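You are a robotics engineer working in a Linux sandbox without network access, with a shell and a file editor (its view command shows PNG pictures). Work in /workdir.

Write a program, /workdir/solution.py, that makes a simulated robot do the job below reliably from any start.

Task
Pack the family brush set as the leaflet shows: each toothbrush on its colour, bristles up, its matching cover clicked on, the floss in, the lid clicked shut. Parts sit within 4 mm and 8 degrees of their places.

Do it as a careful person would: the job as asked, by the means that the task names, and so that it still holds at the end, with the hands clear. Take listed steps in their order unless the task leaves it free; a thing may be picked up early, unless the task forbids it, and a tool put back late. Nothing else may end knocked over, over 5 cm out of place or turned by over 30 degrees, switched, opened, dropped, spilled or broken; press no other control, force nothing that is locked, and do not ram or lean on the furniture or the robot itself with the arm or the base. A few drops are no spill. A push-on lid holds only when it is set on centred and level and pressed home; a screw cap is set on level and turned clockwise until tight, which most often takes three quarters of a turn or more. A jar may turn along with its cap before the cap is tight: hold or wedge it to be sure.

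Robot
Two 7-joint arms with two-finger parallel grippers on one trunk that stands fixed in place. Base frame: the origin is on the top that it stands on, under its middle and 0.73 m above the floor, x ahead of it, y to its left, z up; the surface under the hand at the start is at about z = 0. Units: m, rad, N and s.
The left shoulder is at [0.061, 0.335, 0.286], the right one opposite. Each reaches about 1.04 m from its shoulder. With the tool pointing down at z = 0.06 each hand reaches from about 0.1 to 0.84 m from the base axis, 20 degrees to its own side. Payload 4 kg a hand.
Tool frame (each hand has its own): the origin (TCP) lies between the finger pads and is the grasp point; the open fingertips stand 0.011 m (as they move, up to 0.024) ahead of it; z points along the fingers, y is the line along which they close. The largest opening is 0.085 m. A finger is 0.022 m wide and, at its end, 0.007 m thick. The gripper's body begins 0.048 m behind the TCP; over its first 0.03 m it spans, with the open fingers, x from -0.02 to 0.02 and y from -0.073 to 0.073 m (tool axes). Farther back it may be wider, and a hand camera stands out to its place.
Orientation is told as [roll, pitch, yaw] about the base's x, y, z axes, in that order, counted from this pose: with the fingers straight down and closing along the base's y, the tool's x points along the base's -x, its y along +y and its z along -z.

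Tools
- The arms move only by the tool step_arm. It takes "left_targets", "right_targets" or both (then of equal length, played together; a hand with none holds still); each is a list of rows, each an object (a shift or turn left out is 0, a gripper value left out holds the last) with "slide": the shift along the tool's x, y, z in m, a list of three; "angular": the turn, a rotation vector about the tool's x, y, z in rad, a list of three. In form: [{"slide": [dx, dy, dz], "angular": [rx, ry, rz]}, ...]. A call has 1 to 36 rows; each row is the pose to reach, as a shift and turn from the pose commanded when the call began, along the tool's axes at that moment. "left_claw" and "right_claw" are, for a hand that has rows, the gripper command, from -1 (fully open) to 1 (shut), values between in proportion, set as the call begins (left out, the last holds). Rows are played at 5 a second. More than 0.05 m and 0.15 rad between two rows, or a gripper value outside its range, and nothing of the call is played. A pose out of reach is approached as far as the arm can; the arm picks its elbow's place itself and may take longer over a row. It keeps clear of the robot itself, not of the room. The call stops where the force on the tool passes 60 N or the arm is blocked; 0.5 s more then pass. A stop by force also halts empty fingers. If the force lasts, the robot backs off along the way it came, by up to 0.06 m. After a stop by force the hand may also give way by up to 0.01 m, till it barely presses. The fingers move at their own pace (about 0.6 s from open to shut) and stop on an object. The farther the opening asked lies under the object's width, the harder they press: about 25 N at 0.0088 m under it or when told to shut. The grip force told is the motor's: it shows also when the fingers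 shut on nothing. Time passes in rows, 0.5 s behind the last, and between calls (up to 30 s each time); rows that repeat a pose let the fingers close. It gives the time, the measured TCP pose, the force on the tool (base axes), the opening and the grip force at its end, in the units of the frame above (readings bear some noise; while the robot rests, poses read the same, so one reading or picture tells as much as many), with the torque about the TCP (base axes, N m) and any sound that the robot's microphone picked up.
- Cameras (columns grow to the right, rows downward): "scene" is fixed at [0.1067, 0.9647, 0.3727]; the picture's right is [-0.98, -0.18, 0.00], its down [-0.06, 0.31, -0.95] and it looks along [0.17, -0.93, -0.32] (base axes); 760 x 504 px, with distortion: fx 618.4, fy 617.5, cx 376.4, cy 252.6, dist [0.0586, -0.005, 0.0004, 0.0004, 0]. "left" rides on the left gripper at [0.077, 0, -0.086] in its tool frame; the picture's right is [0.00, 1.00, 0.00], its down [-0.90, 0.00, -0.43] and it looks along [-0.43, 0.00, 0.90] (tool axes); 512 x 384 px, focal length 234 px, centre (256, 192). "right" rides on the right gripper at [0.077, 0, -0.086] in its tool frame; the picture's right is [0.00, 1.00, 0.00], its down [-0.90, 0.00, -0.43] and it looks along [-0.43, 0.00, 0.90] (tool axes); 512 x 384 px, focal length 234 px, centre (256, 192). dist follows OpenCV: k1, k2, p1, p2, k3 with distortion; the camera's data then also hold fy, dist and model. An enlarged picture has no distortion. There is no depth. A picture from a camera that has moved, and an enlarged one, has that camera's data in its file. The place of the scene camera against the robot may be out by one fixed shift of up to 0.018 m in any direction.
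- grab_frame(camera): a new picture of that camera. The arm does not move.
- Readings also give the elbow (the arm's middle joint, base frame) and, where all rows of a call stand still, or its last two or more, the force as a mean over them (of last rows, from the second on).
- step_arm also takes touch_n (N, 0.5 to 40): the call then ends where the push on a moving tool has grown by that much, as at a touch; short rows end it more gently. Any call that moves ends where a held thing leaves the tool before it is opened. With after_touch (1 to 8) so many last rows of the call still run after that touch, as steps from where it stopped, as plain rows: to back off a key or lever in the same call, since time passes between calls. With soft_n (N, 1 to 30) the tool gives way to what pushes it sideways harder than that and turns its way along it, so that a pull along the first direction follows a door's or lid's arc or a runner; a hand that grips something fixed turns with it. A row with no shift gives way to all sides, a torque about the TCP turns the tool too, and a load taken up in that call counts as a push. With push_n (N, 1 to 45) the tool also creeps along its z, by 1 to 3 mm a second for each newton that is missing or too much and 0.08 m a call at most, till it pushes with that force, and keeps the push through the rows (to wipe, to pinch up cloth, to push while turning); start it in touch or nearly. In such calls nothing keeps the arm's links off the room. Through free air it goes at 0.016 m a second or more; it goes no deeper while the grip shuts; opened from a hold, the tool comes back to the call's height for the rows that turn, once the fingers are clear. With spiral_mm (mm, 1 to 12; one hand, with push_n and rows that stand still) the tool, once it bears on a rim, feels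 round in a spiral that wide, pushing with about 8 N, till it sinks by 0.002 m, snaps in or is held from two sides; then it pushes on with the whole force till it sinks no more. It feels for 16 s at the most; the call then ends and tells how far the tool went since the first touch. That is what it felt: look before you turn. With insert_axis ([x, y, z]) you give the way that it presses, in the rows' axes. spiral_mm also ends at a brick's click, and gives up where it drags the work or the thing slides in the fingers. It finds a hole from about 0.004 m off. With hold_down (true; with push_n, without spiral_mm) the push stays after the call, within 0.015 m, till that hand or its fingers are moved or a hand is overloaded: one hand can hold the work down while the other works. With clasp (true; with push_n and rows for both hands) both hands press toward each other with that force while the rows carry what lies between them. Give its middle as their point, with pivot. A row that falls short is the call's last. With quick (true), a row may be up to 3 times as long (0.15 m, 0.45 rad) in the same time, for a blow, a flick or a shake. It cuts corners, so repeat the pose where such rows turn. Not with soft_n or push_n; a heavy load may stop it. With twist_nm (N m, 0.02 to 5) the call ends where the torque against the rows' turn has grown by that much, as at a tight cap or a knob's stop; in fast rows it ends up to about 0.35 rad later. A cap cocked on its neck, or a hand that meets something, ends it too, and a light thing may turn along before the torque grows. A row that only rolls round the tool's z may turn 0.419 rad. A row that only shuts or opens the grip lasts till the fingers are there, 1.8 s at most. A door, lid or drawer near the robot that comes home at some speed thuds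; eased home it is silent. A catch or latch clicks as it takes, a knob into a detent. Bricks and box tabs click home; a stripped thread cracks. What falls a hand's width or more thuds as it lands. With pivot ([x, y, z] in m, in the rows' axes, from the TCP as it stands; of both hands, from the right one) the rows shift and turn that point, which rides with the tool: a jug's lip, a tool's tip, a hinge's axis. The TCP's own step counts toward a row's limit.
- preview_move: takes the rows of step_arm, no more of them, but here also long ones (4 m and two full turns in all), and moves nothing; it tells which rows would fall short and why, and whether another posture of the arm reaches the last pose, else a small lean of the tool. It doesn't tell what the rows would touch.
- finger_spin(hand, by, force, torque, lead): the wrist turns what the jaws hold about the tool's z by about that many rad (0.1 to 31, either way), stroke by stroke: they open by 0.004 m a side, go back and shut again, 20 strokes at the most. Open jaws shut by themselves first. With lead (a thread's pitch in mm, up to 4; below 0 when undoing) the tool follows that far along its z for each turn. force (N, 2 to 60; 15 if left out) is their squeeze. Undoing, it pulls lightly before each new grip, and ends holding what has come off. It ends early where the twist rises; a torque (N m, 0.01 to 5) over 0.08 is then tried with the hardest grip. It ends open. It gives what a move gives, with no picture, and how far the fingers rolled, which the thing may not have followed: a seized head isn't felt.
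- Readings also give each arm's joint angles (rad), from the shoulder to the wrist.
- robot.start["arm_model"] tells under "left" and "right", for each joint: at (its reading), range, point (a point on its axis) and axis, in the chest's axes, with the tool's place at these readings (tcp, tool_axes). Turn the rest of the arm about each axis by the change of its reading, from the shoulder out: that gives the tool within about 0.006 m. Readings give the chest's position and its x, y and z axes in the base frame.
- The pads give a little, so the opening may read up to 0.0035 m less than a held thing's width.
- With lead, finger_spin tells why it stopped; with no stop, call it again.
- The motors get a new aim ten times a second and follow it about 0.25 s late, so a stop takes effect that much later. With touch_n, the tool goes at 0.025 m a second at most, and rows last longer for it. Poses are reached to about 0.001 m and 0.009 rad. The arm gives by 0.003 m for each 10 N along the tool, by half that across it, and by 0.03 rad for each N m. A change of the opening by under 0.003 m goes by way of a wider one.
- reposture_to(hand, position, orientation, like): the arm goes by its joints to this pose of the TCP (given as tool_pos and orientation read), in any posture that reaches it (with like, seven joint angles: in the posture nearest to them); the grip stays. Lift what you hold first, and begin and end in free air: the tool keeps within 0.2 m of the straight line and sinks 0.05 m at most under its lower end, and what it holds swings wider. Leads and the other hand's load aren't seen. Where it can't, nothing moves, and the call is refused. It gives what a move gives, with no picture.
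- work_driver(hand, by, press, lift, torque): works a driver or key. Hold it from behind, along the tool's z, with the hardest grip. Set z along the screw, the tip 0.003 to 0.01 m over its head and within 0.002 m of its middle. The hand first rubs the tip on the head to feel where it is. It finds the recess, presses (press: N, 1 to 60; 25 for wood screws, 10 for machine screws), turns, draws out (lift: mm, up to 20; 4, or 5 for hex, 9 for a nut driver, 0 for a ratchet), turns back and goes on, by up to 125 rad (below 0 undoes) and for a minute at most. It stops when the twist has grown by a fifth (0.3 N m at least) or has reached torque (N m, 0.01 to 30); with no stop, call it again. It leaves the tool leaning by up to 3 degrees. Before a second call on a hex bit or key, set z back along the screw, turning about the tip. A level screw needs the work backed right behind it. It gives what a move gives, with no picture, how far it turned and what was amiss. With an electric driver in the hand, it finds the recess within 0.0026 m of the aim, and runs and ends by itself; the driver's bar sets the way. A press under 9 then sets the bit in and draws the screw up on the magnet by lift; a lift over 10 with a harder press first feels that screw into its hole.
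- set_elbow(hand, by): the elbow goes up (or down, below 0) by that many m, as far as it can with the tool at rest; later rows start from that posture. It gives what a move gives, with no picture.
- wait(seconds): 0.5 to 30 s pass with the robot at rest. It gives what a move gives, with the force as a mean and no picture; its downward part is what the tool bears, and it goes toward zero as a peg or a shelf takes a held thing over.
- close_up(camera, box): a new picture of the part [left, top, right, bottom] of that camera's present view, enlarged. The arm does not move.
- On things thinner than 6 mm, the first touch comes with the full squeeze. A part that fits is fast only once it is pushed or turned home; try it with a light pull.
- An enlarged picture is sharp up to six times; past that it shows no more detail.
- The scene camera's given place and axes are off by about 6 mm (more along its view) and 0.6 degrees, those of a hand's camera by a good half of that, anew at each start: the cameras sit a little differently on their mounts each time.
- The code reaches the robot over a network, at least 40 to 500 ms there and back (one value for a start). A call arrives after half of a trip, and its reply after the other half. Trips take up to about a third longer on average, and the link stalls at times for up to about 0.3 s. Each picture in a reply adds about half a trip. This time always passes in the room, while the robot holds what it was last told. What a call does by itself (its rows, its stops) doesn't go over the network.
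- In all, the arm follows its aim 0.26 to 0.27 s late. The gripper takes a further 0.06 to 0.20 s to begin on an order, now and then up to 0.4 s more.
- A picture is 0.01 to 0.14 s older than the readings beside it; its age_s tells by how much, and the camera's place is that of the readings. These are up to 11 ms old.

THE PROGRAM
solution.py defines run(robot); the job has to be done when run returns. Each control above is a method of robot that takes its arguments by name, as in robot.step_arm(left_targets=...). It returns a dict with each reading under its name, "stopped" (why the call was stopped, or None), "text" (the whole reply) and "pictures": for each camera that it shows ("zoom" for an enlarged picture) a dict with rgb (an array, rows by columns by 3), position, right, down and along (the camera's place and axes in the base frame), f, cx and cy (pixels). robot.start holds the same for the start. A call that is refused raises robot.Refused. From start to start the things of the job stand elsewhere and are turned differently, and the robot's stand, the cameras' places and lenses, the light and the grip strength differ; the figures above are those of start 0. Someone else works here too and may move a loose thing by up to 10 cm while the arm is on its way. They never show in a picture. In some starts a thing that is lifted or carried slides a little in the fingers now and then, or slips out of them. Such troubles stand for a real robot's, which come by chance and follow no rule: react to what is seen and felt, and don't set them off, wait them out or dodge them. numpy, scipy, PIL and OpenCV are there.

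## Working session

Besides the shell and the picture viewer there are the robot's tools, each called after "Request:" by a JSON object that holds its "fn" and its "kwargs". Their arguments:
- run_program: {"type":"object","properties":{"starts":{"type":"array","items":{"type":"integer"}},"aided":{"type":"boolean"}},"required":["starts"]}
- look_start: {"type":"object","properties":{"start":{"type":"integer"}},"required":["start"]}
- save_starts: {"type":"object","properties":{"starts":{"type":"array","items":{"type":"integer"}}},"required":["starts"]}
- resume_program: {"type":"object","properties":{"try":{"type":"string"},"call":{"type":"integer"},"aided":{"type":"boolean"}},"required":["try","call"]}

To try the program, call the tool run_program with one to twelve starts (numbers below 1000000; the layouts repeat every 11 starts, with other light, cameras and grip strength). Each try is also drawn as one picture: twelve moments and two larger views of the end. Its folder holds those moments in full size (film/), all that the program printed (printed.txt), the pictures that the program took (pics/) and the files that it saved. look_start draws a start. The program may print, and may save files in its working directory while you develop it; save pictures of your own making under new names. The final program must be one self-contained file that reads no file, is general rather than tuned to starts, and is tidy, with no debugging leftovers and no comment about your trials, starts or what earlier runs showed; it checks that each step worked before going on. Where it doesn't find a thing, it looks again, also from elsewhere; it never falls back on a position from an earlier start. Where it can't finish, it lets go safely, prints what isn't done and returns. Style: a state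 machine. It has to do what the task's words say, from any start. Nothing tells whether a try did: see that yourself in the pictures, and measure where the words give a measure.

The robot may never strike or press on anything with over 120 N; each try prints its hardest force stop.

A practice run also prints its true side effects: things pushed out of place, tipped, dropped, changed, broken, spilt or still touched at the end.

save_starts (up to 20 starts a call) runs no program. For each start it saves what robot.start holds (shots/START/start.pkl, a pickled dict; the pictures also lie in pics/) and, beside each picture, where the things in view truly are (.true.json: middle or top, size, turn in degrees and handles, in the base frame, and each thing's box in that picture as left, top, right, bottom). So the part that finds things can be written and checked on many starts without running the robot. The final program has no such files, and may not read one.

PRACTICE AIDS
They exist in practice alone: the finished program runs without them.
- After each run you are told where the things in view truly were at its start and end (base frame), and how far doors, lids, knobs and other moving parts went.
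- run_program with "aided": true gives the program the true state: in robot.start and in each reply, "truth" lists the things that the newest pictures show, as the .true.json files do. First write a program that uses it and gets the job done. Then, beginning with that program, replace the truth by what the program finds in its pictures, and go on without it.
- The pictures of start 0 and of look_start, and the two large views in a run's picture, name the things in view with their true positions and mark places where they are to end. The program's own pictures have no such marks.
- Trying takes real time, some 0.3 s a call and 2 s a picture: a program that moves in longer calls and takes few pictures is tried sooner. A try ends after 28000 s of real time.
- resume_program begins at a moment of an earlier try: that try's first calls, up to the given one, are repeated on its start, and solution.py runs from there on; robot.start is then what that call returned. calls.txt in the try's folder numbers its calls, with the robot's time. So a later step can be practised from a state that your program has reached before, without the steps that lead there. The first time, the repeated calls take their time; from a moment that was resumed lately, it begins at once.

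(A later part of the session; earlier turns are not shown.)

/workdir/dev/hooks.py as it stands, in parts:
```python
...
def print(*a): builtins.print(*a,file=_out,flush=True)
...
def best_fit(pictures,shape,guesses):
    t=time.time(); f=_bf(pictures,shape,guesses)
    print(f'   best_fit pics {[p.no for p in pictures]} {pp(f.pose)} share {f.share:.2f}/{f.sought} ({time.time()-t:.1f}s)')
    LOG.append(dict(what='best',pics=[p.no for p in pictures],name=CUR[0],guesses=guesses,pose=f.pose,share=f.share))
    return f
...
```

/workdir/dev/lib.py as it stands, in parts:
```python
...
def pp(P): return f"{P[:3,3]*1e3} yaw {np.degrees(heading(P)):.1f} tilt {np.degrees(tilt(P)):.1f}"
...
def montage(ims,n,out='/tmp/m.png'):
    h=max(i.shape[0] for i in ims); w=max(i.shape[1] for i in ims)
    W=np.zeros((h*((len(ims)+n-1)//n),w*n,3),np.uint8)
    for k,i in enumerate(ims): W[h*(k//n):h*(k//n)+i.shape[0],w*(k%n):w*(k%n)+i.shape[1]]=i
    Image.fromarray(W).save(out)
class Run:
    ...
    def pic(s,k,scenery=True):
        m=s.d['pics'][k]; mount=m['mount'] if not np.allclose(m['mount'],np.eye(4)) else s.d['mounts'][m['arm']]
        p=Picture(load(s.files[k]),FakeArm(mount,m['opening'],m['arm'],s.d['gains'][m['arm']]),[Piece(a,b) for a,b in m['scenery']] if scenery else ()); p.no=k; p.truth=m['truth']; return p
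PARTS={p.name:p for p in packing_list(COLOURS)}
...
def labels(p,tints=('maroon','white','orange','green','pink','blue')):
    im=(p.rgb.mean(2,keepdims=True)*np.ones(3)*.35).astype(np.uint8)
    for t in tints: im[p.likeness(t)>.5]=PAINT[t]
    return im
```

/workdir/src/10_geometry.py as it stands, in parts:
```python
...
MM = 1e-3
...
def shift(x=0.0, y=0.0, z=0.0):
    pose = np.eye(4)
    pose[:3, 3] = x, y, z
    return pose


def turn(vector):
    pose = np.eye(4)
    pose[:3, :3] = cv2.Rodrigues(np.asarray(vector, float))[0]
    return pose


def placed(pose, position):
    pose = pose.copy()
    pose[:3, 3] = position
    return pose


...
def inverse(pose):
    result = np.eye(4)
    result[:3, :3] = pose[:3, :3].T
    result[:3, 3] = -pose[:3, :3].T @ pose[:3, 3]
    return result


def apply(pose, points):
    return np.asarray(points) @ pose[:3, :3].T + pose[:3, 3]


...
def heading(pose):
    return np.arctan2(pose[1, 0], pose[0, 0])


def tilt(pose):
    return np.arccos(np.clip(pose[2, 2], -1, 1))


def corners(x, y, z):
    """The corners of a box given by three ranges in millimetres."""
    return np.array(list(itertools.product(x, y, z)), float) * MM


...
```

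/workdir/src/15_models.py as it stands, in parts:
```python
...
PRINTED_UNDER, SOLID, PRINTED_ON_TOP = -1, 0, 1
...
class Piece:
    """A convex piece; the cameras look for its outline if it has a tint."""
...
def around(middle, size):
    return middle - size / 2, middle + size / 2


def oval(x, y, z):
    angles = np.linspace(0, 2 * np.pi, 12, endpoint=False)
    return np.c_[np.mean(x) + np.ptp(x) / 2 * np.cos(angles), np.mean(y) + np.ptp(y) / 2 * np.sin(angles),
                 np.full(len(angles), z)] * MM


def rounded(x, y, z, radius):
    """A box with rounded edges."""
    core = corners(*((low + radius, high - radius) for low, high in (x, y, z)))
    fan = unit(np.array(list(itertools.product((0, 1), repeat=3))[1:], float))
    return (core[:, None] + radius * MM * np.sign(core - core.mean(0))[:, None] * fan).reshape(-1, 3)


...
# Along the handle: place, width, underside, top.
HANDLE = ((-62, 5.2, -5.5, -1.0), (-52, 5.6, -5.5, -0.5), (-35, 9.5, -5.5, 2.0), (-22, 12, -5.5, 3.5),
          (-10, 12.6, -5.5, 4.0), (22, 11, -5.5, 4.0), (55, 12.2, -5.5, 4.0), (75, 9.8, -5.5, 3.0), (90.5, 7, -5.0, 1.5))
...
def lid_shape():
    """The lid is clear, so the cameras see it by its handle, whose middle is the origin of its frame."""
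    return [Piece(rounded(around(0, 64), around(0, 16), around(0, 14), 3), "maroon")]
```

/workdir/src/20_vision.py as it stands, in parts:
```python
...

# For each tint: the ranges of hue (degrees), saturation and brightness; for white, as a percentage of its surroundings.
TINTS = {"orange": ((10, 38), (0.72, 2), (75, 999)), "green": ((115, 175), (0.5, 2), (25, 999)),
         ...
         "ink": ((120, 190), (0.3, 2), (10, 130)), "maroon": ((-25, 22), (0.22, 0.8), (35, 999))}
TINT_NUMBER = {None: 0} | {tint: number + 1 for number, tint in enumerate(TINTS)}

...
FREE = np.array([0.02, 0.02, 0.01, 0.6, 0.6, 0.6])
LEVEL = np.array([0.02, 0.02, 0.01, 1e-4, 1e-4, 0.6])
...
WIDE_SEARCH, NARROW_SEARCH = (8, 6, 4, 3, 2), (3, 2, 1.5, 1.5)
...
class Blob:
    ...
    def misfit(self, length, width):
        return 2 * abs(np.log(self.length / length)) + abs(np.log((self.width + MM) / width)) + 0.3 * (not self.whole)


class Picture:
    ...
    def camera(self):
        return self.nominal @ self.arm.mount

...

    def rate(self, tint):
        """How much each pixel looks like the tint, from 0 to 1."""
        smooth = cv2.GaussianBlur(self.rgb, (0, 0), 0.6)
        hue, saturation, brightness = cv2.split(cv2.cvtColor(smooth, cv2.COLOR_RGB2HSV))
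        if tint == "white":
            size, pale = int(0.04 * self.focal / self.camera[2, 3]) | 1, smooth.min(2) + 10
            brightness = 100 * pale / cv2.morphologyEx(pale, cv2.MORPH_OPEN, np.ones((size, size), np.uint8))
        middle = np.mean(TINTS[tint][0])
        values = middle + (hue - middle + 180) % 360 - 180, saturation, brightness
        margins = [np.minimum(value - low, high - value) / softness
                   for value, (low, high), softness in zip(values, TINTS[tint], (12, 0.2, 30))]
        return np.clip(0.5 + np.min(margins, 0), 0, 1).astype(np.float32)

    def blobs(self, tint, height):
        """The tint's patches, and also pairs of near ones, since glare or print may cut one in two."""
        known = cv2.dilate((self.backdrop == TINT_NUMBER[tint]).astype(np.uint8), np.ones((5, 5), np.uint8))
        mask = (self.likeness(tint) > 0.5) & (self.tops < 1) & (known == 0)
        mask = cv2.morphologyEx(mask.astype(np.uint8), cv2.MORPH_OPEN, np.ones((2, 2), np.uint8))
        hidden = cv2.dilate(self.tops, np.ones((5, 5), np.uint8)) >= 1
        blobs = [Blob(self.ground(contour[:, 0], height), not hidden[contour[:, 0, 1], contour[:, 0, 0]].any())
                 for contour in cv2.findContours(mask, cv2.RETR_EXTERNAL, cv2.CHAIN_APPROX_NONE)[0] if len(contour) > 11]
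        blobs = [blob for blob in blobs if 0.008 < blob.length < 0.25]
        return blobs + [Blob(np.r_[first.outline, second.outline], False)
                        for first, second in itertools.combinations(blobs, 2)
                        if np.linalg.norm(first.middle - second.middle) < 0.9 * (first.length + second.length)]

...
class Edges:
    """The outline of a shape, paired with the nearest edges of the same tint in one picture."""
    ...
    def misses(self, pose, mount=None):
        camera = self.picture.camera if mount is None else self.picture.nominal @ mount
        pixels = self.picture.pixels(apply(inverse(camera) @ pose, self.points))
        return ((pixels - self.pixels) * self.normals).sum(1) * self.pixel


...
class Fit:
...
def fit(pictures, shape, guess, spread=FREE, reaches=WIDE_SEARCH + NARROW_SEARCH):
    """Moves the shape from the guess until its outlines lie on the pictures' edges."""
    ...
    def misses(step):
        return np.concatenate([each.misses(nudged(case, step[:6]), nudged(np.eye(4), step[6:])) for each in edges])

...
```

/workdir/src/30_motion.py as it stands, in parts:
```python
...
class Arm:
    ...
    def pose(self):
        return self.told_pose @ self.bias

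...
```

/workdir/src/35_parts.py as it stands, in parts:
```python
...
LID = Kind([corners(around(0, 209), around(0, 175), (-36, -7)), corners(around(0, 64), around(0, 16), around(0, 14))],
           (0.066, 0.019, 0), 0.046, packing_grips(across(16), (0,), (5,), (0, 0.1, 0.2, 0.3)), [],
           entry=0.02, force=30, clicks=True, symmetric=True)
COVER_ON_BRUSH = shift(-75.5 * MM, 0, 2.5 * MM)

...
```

View /tmp/m.png

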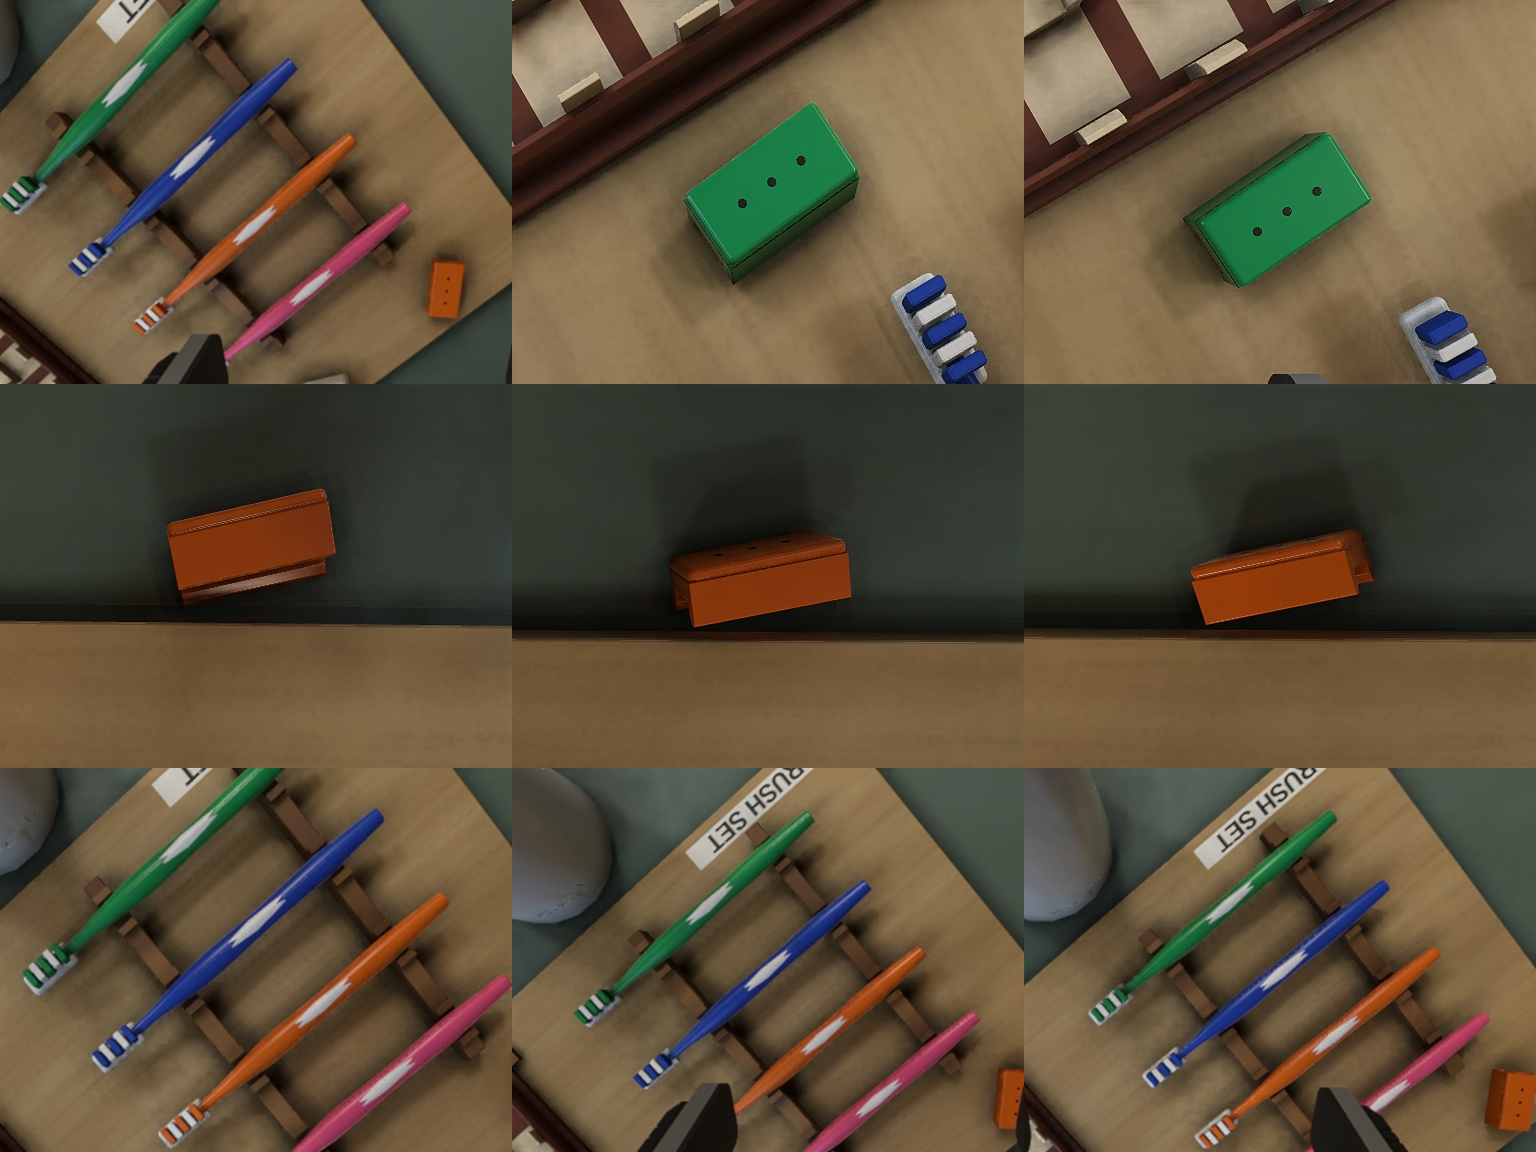

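```bash
cd /workdir; python - <<'E'
import re
s=open('src/20_vision.py').read()
a=s.index('# For each tint'); b=s.index('TINT_NUMBER =')
s=s[:a]+'''# For each tint: its range of hues in degrees, its least saturation in shade and in light, and its least brightness.
HUES = {"orange": ((8, 33), (0.8, 0.5), 25), "green": ((68, 175), (0.42, 0.42), 12), "pink": ((305, 364), (0.33, 0.33), 35),
        "blue": ((205, 255), (0.35, 0.35), 20), "maroon": ((-25, 22), (0.22, 0.22), 30)}
TINTS = (*HUES, "white", "ink")
'''+s[b:]
a=s.index('    def rate(self'); b=s.index('    def blobs(')
s=s[:a]+'''    def rate(self, tint):
        """How much each pixel looks like the tint, from 0 to 1. White and ink are judged against their surroundings."""
        smooth = cv2.GaussianBlur(self.rgb, (0, 0), 0.6)
        hue, saturation, brightness = cv2.split(cv2.cvtColor(smooth, cv2.COLOR_RGB2HSV))

        def contrast(image, operation, size):
            size = int(size * self.focal / self.camera[2, 3]) | 1
            return (image + 10) / (cv2.morphologyEx(image, operation, np.ones((size, size), np.uint8)) + 10)

        if tint == "white":
            margins = [(contrast(smooth.min(2), cv2.MORPH_OPEN, 0.04) - 1.45) / 0.3,
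                       (np.interp(brightness, (80, 190), (0.33, 0.22)) - saturation) / 0.2]
        elif tint == "ink":
            margins = [(0.65 - contrast(brightness, cv2.MORPH_CLOSE, 0.007)) / 0.3]
        else:
            (low, high), least, dimmest = HUES[tint]
            margins = [((high - low) / 2 - np.abs((hue - (low + high) / 2 + 180) % 360 - 180)) / 12,
                       (saturation - np.interp(brightness, (40, 200), least)) / 0.2, (brightness - dimmest) / 20]
        return np.clip(0.5 + np.min(margins, 0), 0, 1).astype(np.float32)

'''+s[b:]
open('src/20_vision.py','w').write(s)
s=open('src/15_models.py').read()
s=s.replace('"dark"','"ink"')
open('src/15_models.py','w').write(s)
E
cat > /tmp/a.py <<'E'
from lib import *
ims=[]
for st,k in ((7,0),(1,32),(3,31),(0,41),(3,42),(0,44)):
    r=Run(15,st); p=r.pic(k); ims.append(np.clip(p.rgb,0,255).astype(np.uint8)); ims.append(labels(p,('maroon','white','orange','green','pink','blue','ink')))
montage([cv2.resize(i,(400,300)) for i in ims],4)
r=Run(15,7); p=r.pic(0)
for b in p.blobs('green',.024): print(b.middle*1e3,b.length,b.width,b.whole,b.misfit(.153,.013))
print(r.d['leaflet'][(165+200)//4,(379+900)//4], r.d['leaflet'].max())
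E
./py /tmp/a.py
```

```text
Traceback (most recent call last):
  File "/tmp/a.py", line 4, in <module>
    r=Run(15,st); p=r.pic(k); ims.append(np.clip(p.rgb,0,255).astype(np.uint8)); ims.append(labels(p,('maroon','white','orange','green','pink','blue','ink')))
                    ~~~~~^^^
  File "/workdir/dev/lib.py", line 34, in pic
    p=Picture(load(s.files[k]),FakeArm(mount,m['opening'],m['arm'],s.d['gains'][m['arm']]),[Piece(a,b) for a,b in m['scenery']] if scenery else ()); p.no=k; p.truth=m['truth']; return p
  File "/workdir/src/20_vision.py", line 60, in __init__
    self.allow_for(scenery)
    ~~~~~~~~~~~~~~^^^^^^^^^
  File "/workdir/src/20_vision.py", line 68, in allow_for
    self.draw(piece.points, piece.points[:, 2].max(), piece.tint)
    ~~~~~~~~~^^^^^^^^^^^^^^^^^^^^^^^^^^^^^^^^^^^^^^^^^^^^^^^^^^^^
  File "/workdir/src/20_vision.py", line 93, in draw
    fill(self.backdrop, polygon, TINT_NUMBER[tint])
                                 ~~~~~~~~~~~^^^^^^
KeyError: 'dark'
```

View /tmp/m.png

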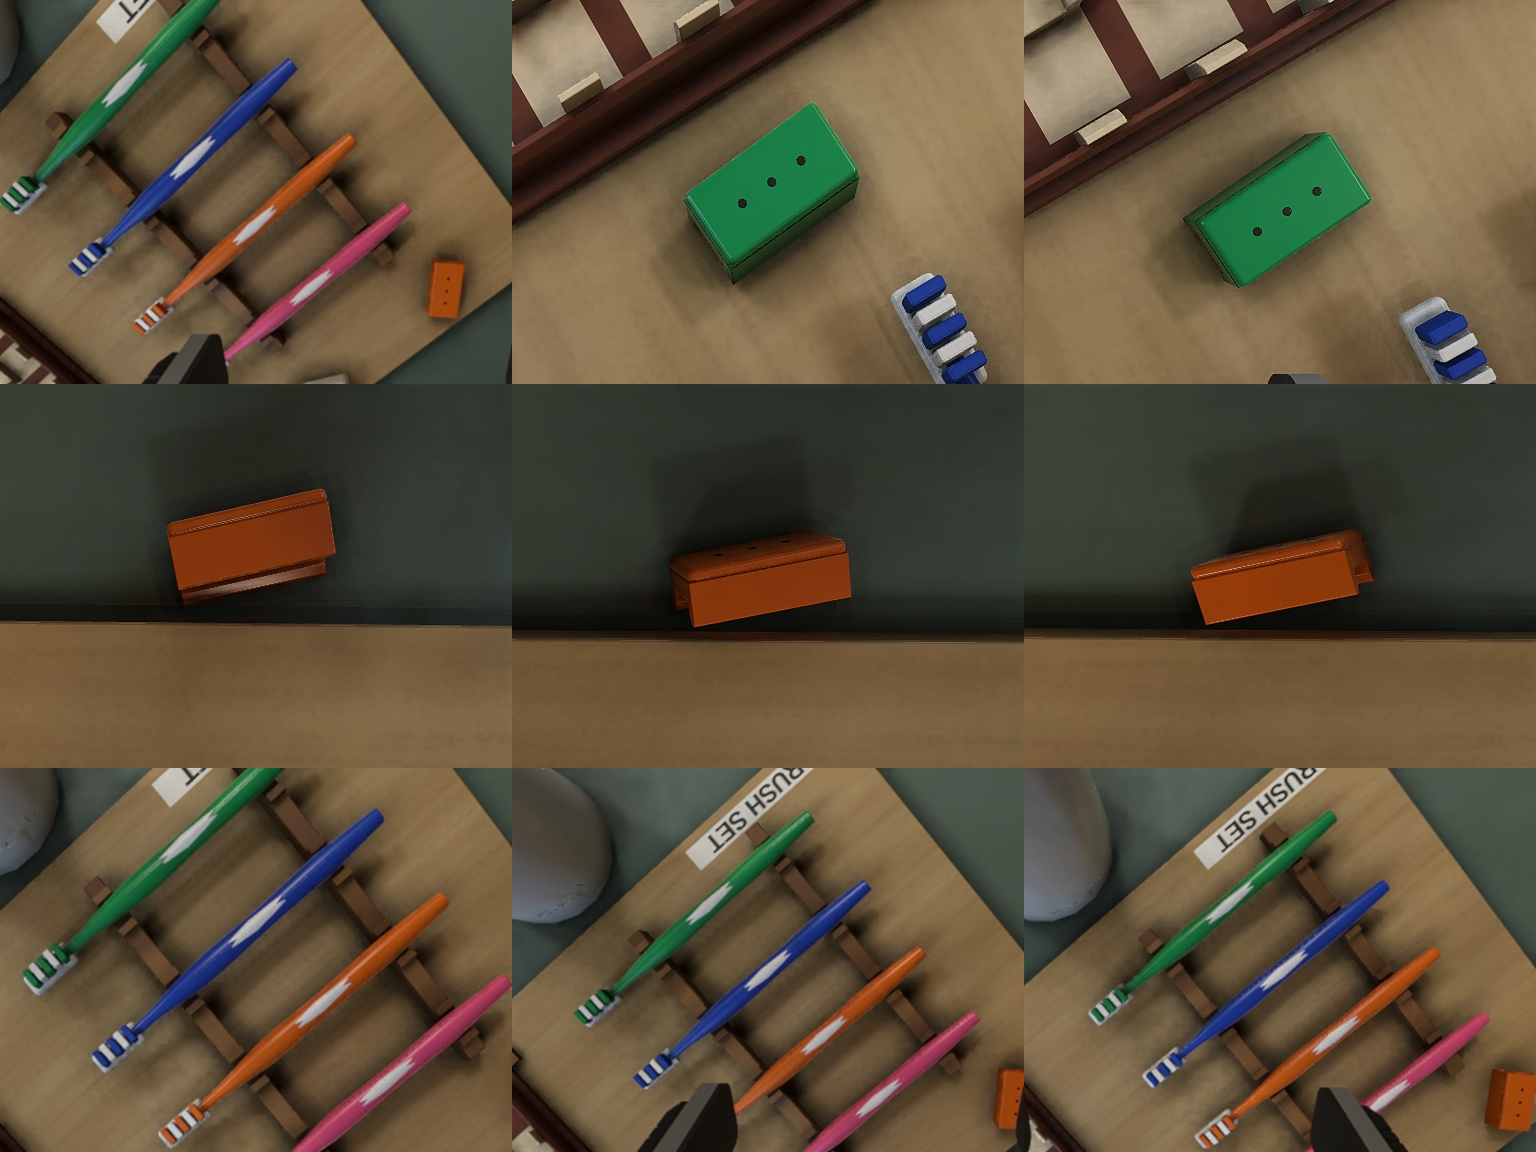

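```bash
cd /workdir; sed -i "s/\[Piece(a,b) for a,b in m\['scenery'\]\]/[Piece(a,'ink' if b=='dark' else b) for a,b in m['scenery']]/" dev/lib.py; ./py /tmp/a.py
```

```text
[163.48 429.09  24.  ] 0.039841033935546874 0.008521170616149902 True 3.002512625967066
[164.56 349.31  24.  ] 0.04780062484741211 0.010646803855895996 True 2.4367159819410213
[230.    54.51  24.  ] 0.03493143463134766 0.017605079650878906 True 3.3125868690959823
[229.92 146.84  24.  ] 0.05283441162109375 0.01759256362915039 True 2.484362753868784
[412.25 135.74  24.  ] 0.04051000213623047 0.027156055450439455 True 3.4305911105717266
[500.52  99.07  24.  ] 0.01148811149597168 0.00652425765991211 True 5.72506760894713
[504.01 149.28  24.  ] 0.019767946243286132 0.005917094707489014 True 4.723705860128327
0.0 0.28
```

View /tmp/m.png

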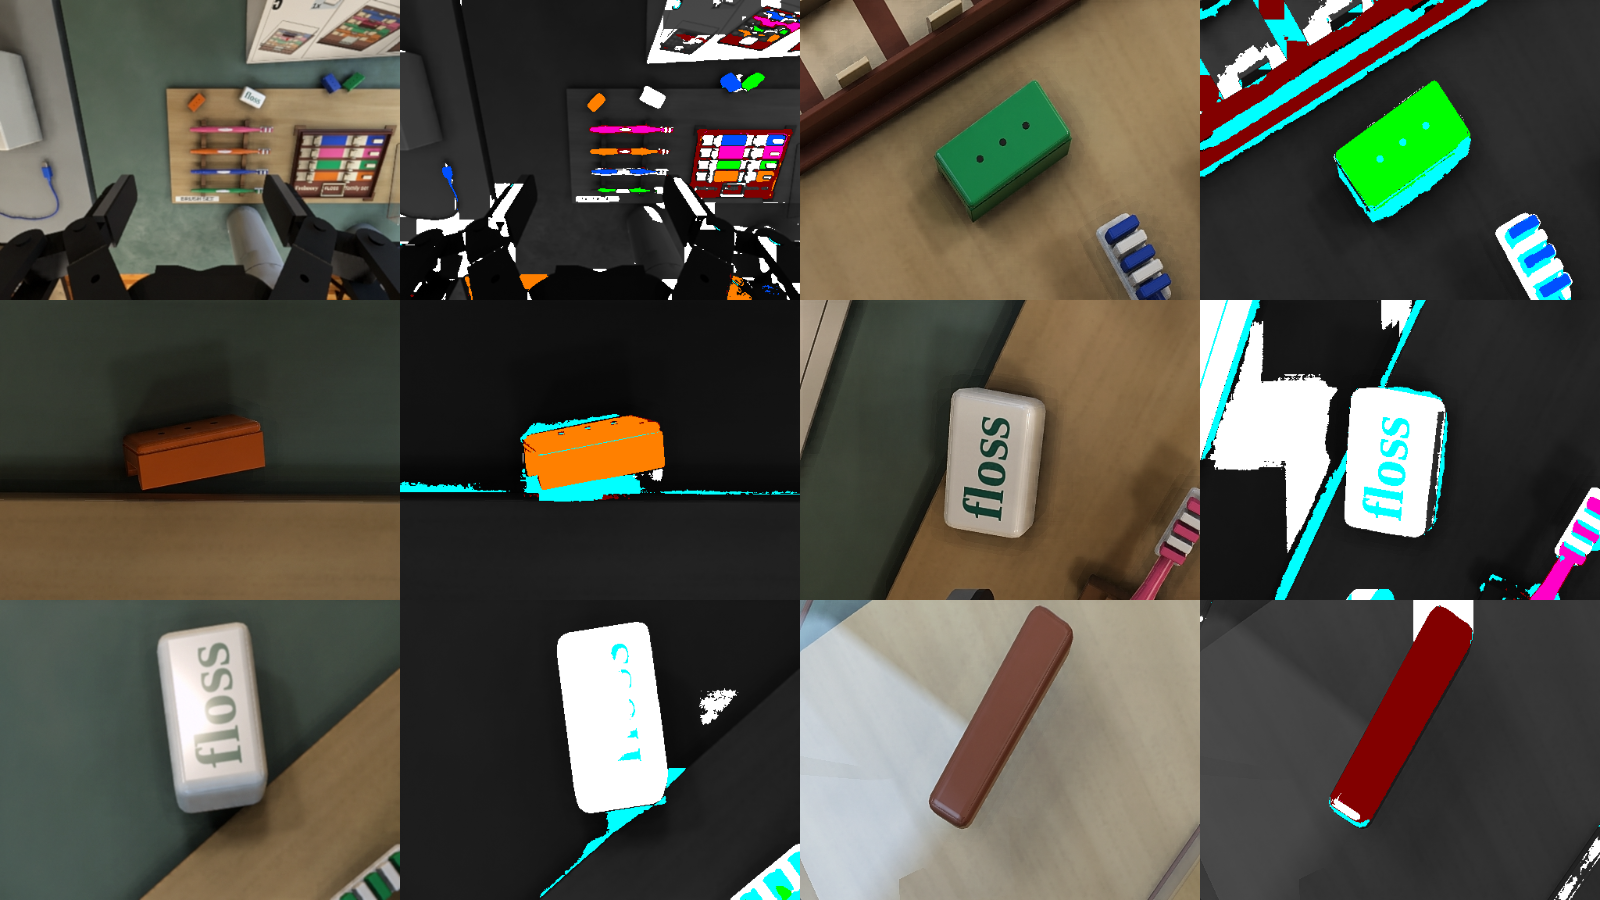

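```bash
cd /workdir; python - <<'E'
s=open('src/20_vision.py').read()
s=s.replace("(image + 10) / (cv2.morphologyEx(image, operation, np.ones((size, size), np.uint8)) + 10)","(image + 25) / (cv2.morphologyEx(image, operation, np.ones((size, size), np.uint8)) + 25)")
s=s.replace("0.04) - 1.45) / 0.3","0.04) - 1.4) / 0.3")
s=s.replace("[(0.65 - contrast(brightness, cv2.MORPH_CLOSE, 0.007)) / 0.3]","[(0.75 - contrast(smooth, cv2.MORPH_CLOSE, 0.006).min(2)) / 0.3]")
s=s.replace("< 0.9 * (first.length + second.length)","< 1.3 * (first.length + second.length)")
open('src/20_vision.py','w').write(s)
E
cat > /tmp/shp.py <<'E'
from lib import *
import multiprocessing as mp
which=sys.argv[1]
runs=[Run(15,s) for s in (0,1,3,7)]
def brush(c,q):
    H=[(q[f'p{i}'],q[f'w{i}'],q[f'c{i}']-q[f't{i}']/2,q[f'c{i}']+q[f't{i}']/2) for i in range(9)]
    rings=[oval((low,high),around(0,width),place)[:, ::-1] for place,width,low,high in H]
    pieces=[Piece(np.r_[a,b],c) for a,b in zip(rings,rings[1:])]
    pieces.append(Piece(rounded((q['h0'],q['h1']),around(0,q['hw']),(q['hl'],q['hh']),1.5),"white"))
    for n in range(5):
        pieces.append(Piece(corners(around(q['t_0']+q['t_s']*n,q['t_l']),around(0,q['t_w']),(q['hh'],q['t_h'])),"white" if n%2 else c))
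    return pieces
def cover(c,q):
    L=around(0,q['L']); W=around(0,q['W'])
    return [Piece(rounded(L,W,(q['top']-3,q['top']),q['r']),c),Piece(corners(L,W,(q['end'],q['top']-3)),c),
      *(Piece(corners(L,around(s*(q['W']-q['wall'])/2,q['wall']),(-6.75,0)),c) for s in (-1,1)),
      *(Piece(oval(around(x*q['vs'],q['vd']),around(0,q['vd']),q['top']),"ink",PRINTED_ON_TOP) for x in (-1,0,1))]
def lid(c,q): return [Piece(rounded(around(0,q['L']),around(0,q['W']),around(0,q['H']),q['r']),"maroon")]
def floss(c,q):
    t=q['H']/2
    letters=(corners(around(q['f'],q['fw']),(q['base'],q['ft']),(t,)),corners(around(q['l'],q['fw']),(q['base'],q['lt']),(t,)),oval(around(q['o'],q['ow']),(q['base'],q['ot']),t))
    return [Piece(rounded(around(0,q['L']),around(0,q['W']),around(0,q['H']),q['r']),"white"),*(Piece(l,"ink",PRINTED_ON_TOP) for l in letters)]
Q=dict(cover=dict(L=36,W=19,top=6.75,r=1.4,end=-2.25,wall=2,vs=8,vd=2.1),lid=dict(L=69,W=16,H=14,r=3),
 floss=dict(L=48,W=28,H=18,r=4,f=-14.75,fw=2.4,base=-5,ft=5,l=-8.5,lt=7,o=-1,ow=8,ot=3),
 brush=dict(h0=-89.5,h1=-61.5,hw=11,hl=-5.5,hh=-1.5,t_0=-85,t_s=4.58,t_l=3.4,t_w=8.6,t_h=4.5))[which]
if which=='brush':
    for i,(p,w,l,h) in enumerate(HANDLE): Q.update({f'p{i}':p,f'w{i}':w,f'c{i}':(l+h)/2,f't{i}':h-l})
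make=globals()[which]
items=[]
for r in runs:
    for e in r.log:
        if which in e['name']:
            P=e['pose']; pics=[r.pic(k) for k in e['pics']]
            case=r.d['cases'][pics[0].arm.name]
            lev=which in('brush','lid') or tilt(P)<.15
            if which=='cover' and 1.2<tilt(P)<1.45: continue
            if lev: P=placed(turn(heading(P)*Z),P[:3,3])
            spread=LEVEL.copy() if lev else FREE
            if which=='brush':
                loc=apply(inverse(case),P[:3,3]); P=placed(P,apply(case,[loc[0],.259,.0257])); spread=np.array([1e-5,.01,1e-5,1e-4,1e-4,.1])
            items.append([pics,PARTS[e['name']].tint,P,spread])
for it in items:
    for p in it[0]:
        for t in {it[1],'white','ink'}: p.likeness(t)
def cost(q):
    tot=n=0
    for pics,c,P,_ in items:
        sh=make(c,q)
        for p in pics:
            e=Edges(p,sh,P,1.5*MM); m=e.misses(P)/MM
            tot+=np.log1p((np.minimum(abs(m),1.5)/.3)**2).sum()+(e.sought-len(m))*np.log1p(25); n+=e.sought
    return tot/n
def refit(i):
    pics,c,P,s=items[i]; return fit(pics,make(c,Q),P,s,NARROW_SEARCH)
def trial(a): return cost({**Q,a[0]:Q[a[0]]+a[1]})
cv2.setNumThreads(1)
for rnd,st in enumerate((1,1,.5,.5,.5,.5,.25,.25,.25,.25)):
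    with mp.Pool(4) as pool: fs=pool.map(refit,range(len(items)))
    for it,f in zip(items,fs): it[2]=f.pose
    c0=cost(Q); keys=[k for k in Q if not(k[0]=='p' and k not in('p0','p8'))]
    sc=lambda k: st*(.25 if k in('t_s',) else 1)
    with mp.Pool(4) as pool: v=np.reshape(pool.map(trial,[(k,d*sc(k)) for k in keys for d in(-1,1)]),(-1,2))
    for k,(a,b) in zip(keys,v):
        cur=a+b-2*c0
        Q[k]+=sc(k)*.6*(np.clip((a-b)/(2*cur),-1,1) if cur>0 else np.sign(a-b))
    if 'r' in Q and which=='cover': Q['r']=min(Q['r'],1.45)
print(which,round(c0,3),{k:round(float(v),2) for k,v in Q.items()})
print([round(f.share,2) for f in fs]); print([round(f.pose[2,3]*1e3,1) for f in fs])
E
nproc; for w in lid floss cover; do timeout 170 ./py /tmp/shp.py $w; done
```

```text
2
lid 0.619 {'L': 69.31, 'W': 15.37, 'H': 13.57, 'r': 3.4}
[0.85, 0.9, 0.93, 0.91]
[np.float64(46.8), np.float64(46.1), np.float64(45.8), np.float64(46.1)]
floss 0.452 {'L': 48.11, 'W': 28.07, 'H': 17.91, 'r': 3.69, 'f': -14.98, 'fw': 2.57, 'base': -6.6, 'ft': 5.38, 'l': -8.8, 'lt': 6.41, 'o': -1.55, 'ow': 8.4, 'ot': 2.45}
[0.9, 0.96, 0.9, 0.89]
[np.float64(18.9), np.float64(8.2), np.float64(13.9), np.float64(18.6)]
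cover 0.279 {'L': 35.89, 'W': 18.98, 'top': 6.73, 'r': 1.42, 'end': -1.13, 'wall': 2.43, 'vs': 8.0, 'vd': 2.03}
[0.99, 0.99, 1.0, 0.96, 1.0, 0.92, 0.99, 0.88, 0.96, 0.99, 0.99, 0.93, 0.99, 0.99, 0.96]
[np.float64(14.4), np.float64(16.5), np.float64(14.4), np.float64(9.2), np.float64(16.7), np.float64(16.5), np.float64(14.5), np.float64(16.7), np.float64(9.0), np.float64(16.2), np.float64(15.1), np.float64(16.1), np.float64(10.4), np.float64(16.5), np.float64(13.3)]
```

```bash
cd /workdir; sed -i 's/mp.Pool(4)/mp.Pool(2)/g; s/(1,1,.5,.5,.5,.5,.25,.25,.25,.25)/(1,1,1,.5,.5,.5,.25,.25)/' /tmp/shp.py; timeout 570 ./py /tmp/shp.py brush
```

```text
brush 0.506 {'h0': -90.2, 'h1': -62.97, 'hw': 10.8, 'hl': -4.63, 'hh': -0.54, 't_0': -85.62, 't_s': 4.52, 't_l': 3.5, 't_w': 8.39, 't_h': 4.53, 'p0': -64.69, 'w0': 5.12, 'c0': -1.48, 't0': 6.73, 'p1': -52.0, 'w1': 5.41, 'c1': -1.24, 't1': 5.48, 'p2': -35.0, 'w2': 9.81, 'c2': -0.97, 't2': 7.63, 'p3': -22.0, 'w3': 12.31, 'c3': -1.3, 't3': 7.24, 'p4': -10.0, 'w4': 12.18, 'c4': -1.98, 't4': 7.49, 'p5': 22.0, 'w5': 10.58, 'c5': -1.57, 't5': 8.18, 'p6': 55.0, 'w6': 12.12, 'c6': -1.45, 't6': 9.51, 'p7': 75.0, 'w7': 9.57, 'c7': -1.62, 't7': 6.0, 'p8': 90.71, 'w8': 7.46, 'c8': -2.06, 't8': 5.56}
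[0.96, 0.94, 0.95, 0.95, 0.96, 0.94, 0.95, 0.96, 0.95, 0.91, 0.94, 0.95, 0.9, 0.97, 0.93]
[np.float64(26.3), np.float64(26.3), np.float64(26.3), np.float64(26.3), np.float64(26.1), np.float64(26.1), np.float64(26.1), np.float64(26.1), np.float64(26.0), np.float64(26.0), np.float64(26.0), np.float64(26.0), np.float64(26.0), np.float64(26.0), np.float64(26.0)]
```

```bash
cd /workdir; python - <<'E'
s=open('src/15_models.py').read()
a=s.index('HANDLE = ('); 
s=s[:a]+'''HANDLE = ((-63, 5.2, -4.3, 1.0), (-52, 5.4, -4.2, 1.3), (-35, 9.7, -4.8, 2.4), (-22, 12.2, -5.2, 2.5),
          (-10, 12.3, -5.4, 2.3), (22, 10.6, -5.4, 2.3), (55, 12.1, -5.5, 2.6), (75, 9.7, -4.8, 1.6), (90.7, 7.3, -4.5, 0.9))
HEAD_MIDDLE = -76.6


def brush_shape(colour):
    rings = [oval((low, high), around(0, width), place)[:, ::-1] for place, width, low, high in HANDLE]
    pieces = [Piece(np.r_[first, second], colour) for first, second in zip(rings, rings[1:])]
    pieces.append(Piece(rounded(around(HEAD_MIDDLE, 27.2), around(0, 10.8), (-4.6, -0.5), 1.5), "white"))
    for number in range(-2, 3):
        tuft = corners(around(HEAD_MIDDLE + 4.52 * number, 3.5), around(0, 8.4), (-0.5, 4.5))
        pieces.append(Piece(tuft, "white" if number % 2 else colour))
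    return pieces


def cover_shape(colour):
    length = around(0, 36)
    return [Piece(rounded(length, around(0, 19), (3.75, 6.75), 1.4), colour),
            Piece(corners(length, around(0, 19), (-1.2, 3.75)), colour),
            *(Piece(corners(length, around(side, 2.4), (-6.75, 0)), colour) for side in (-8.3, 8.3)),
            *(Piece(oval(around(x, 2), around(0, 2), 6.75), "ink", PRINTED_ON_TOP) for x in (-8, 0, 8))]


def floss_shape():
    letters = (corners(around(-15, 2.6), (-6.6, 5.4), (9,)), corners(around(-8.8, 2.6), (-6.6, 6.4), (9,)),
               oval(around(-1.5, 8.4), (-6.6, 2.5), 9))
    return [Piece(rounded(around(0, 48), around(0, 28), around(0, 18), 3.7), "white"),
            *(Piece(letter, "ink", PRINTED_ON_TOP) for letter in letters)]


def lid_shape():
    """The lid is clear, so the cameras see it by its handle, whose middle is the origin of its frame."""
    return [Piece(rounded(around(0, 69.5), around(0, 15.6), around(0, 13.7), 3.4), "maroon")]

'''
open('src/15_models.py','w').write(s)
s=open('src/35_parts.py').read()
s=s.replace("shift(-75.5 * MM, 0, 2.5 * MM)","shift(HEAD_MIDDLE * MM, 0, 2.5 * MM)").replace("around(0, 64)","around(0, 70)").replace("(0.066, 0.019, 0)","(0.071, 0.019, 0)")
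open('src/35_parts.py','w').write(s)
E
cat > /tmp/a.py <<'E'
from lib import *
for st in (0,1,3,7):
  r=Run(15,st)
  for e in r.log:
    pics=[r.pic(k) for k in e['pics']]; sh=PARTS[e['name']].shape
    f=best_fit(pics,sh,e['guesses'])
    alt=[fit(pics,sh,f.pose@turn(np.pi*a),FREE,NARROW_SEARCH).merit for a in (X,Y,Z)]
    print(st,e['name'],pp(f.pose),round(f.share,2),f.merit,alt)
E
./py /tmp/a.py
```

```text
0 orange brush [314.15 429.95  26.68] yaw 90.0 tilt 0.0 0.95 688 [565, -191, -213]
0 green brush [214.22 429.92  25.77] yaw 90.0 tilt 0.0 0.93 647 [546, -164, -173]
0 pink brush [364.24 429.66  26.77] yaw 90.0 tilt 0.0 0.94 666 [582, -192, -201]
0 blue brush [264.27 429.78  25.98] yaw 90.0 tilt 0.0 0.94 657 [563, -114, -178]
0 orange cover [163.53  23.62  14.32] yaw -3.4 tilt 28.2 0.99 336 [160, 160, 333]
0 green cover [416.2  235.67  16.44] yaw 87.3 tilt 0.0 0.99 342 [175, 175, 344]
0 pink cover [455.11 171.24  14.34] yaw 127.2 tilt 27.1 1.0 351 [198, 198, 350]
0 blue cover [148.11 123.05   9.17] yaw -39.8 tilt 89.9 0.95 273 [200, 201, 272]
0 floss [432.46 367.57  18.88] yaw -70.2 tilt 0.0 0.89 492 [299, 299, 153]
0 lid [ 344.47 -160.68   46.4 ] yaw 28.1 tilt 9.9 0.97 410 [410, 410, 410]
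1 orange brush [315.88 427.71  26.21] yaw 90.1 tilt 0.0 0.95 682 [557, -223, -231]
1 green brush [215.79 427.7   25.59] yaw 90.0 tilt 0.0 0.93 647 [547, -195, -184]
1 pink brush [365.81 427.59  26.03] yaw 90.1 tilt 0.0 0.95 680 [587, -217, -212]
1 blue brush [265.81 427.8   26.19] yaw 90.0 tilt 0.0 0.94 659 [598, -145, -169]
1 orange cover [428.82 420.65  16.58] yaw 103.3 tilt 0.0 1.0 348 [185, 185, 346]
1 green cover [281.72 302.62  16.4 ] yaw 4.3 tilt 0.0 0.9 275 [108, 108, 270]
1 pink cover [455.39 169.74  14.41] yaw 133.4 tilt 26.9 0.99 338 [196, 196, 335]
1 blue cover [420.66  82.72  16.66] yaw -151.4 tilt 0.0 0.86 253 [113, 116, 253]
1 floss [ 84.77 231.41   8.18] yaw -174.8 tilt 0.0 0.96 574 [375, 375, 227]
1 lid [ 331.34 -159.24   45.81] yaw 30.3 tilt 6.8 0.88 326 [326, 326, 326]
3 orange brush [313.58 228.7   25.84] yaw 90.0 tilt 0.0 0.94 738 [600, -230, -251]
3 green brush [213.69 228.58  26.11] yaw 90.0 tilt 0.0 0.89 640 [507, -255, -301]
3 pink brush [363.78 228.58  26.4 ] yaw 90.0 tilt 0.0 0.91 702 [596, -231, -238]
3 blue brush [263.73 228.55  25.74] yaw 90.0 tilt 0.0 0.94 743 [642, -134, -171]
3 orange cover [464.54 198.06   9.37] yaw -78.1 tilt 90.8 0.97 284 [209, 207, 286]
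3 green cover [ 464.34 -226.71    9.01] yaw -70.1 tilt 89.7 0.96 271 [239, 239, 271]
3 pink cover [ 384.89 -226.81   16.17] yaw 69.2 tilt 0.0 0.99 336 [161, 161, 333]
3 blue cover [453.81 -54.75  14.98] yaw 45.5 tilt 28.4 0.99 339 [185, 185, 338]
3 floss [145.25 144.67  13.94] yaw 147.5 tilt 13.2 0.91 506 [346, 346, 200]
3 lid [ 247.53 -381.37   45.45] yaw 16.5 tilt 0.0 0.93 370 [377, 377, 377]
7 orange brush [263.87 379.21  26.05] yaw 90.1 tilt 0.0 0.9 642 [551, -278, -302]
7 pink brush [314.   379.1   25.74] yaw 90.1 tilt 0.0 0.95 665 [562, -225, -232]
7 blue brush [213.93 379.01  25.75] yaw 90.1 tilt 0.0 0.92 679 [575, -136, -190]
7 orange cover [371.14 456.03  16.03] yaw -44.1 tilt 0.0 0.92 294 [168, 168, 294]
7 green cover [412.77 127.13  10.36] yaw -44.5 tilt 35.5 0.99 343 [179, 179, 343]
7 pink cover [357.85 -25.    16.44] yaw -28.6 tilt 0.0 0.97 319 [198, 198, 299]
7 blue cover [409.46 174.63  13.23] yaw 35.0 tilt 20.1 0.96 322 [161, 161, 321]
7 floss [381.14 338.99  18.58] yaw -115.1 tilt 0.0 0.89 482 [276, 276, 150]
7 lid [ 191.8  -116.04   45.65] yaw 11.0 tilt 0.0 0.91 347 [349, 349, 349]
```

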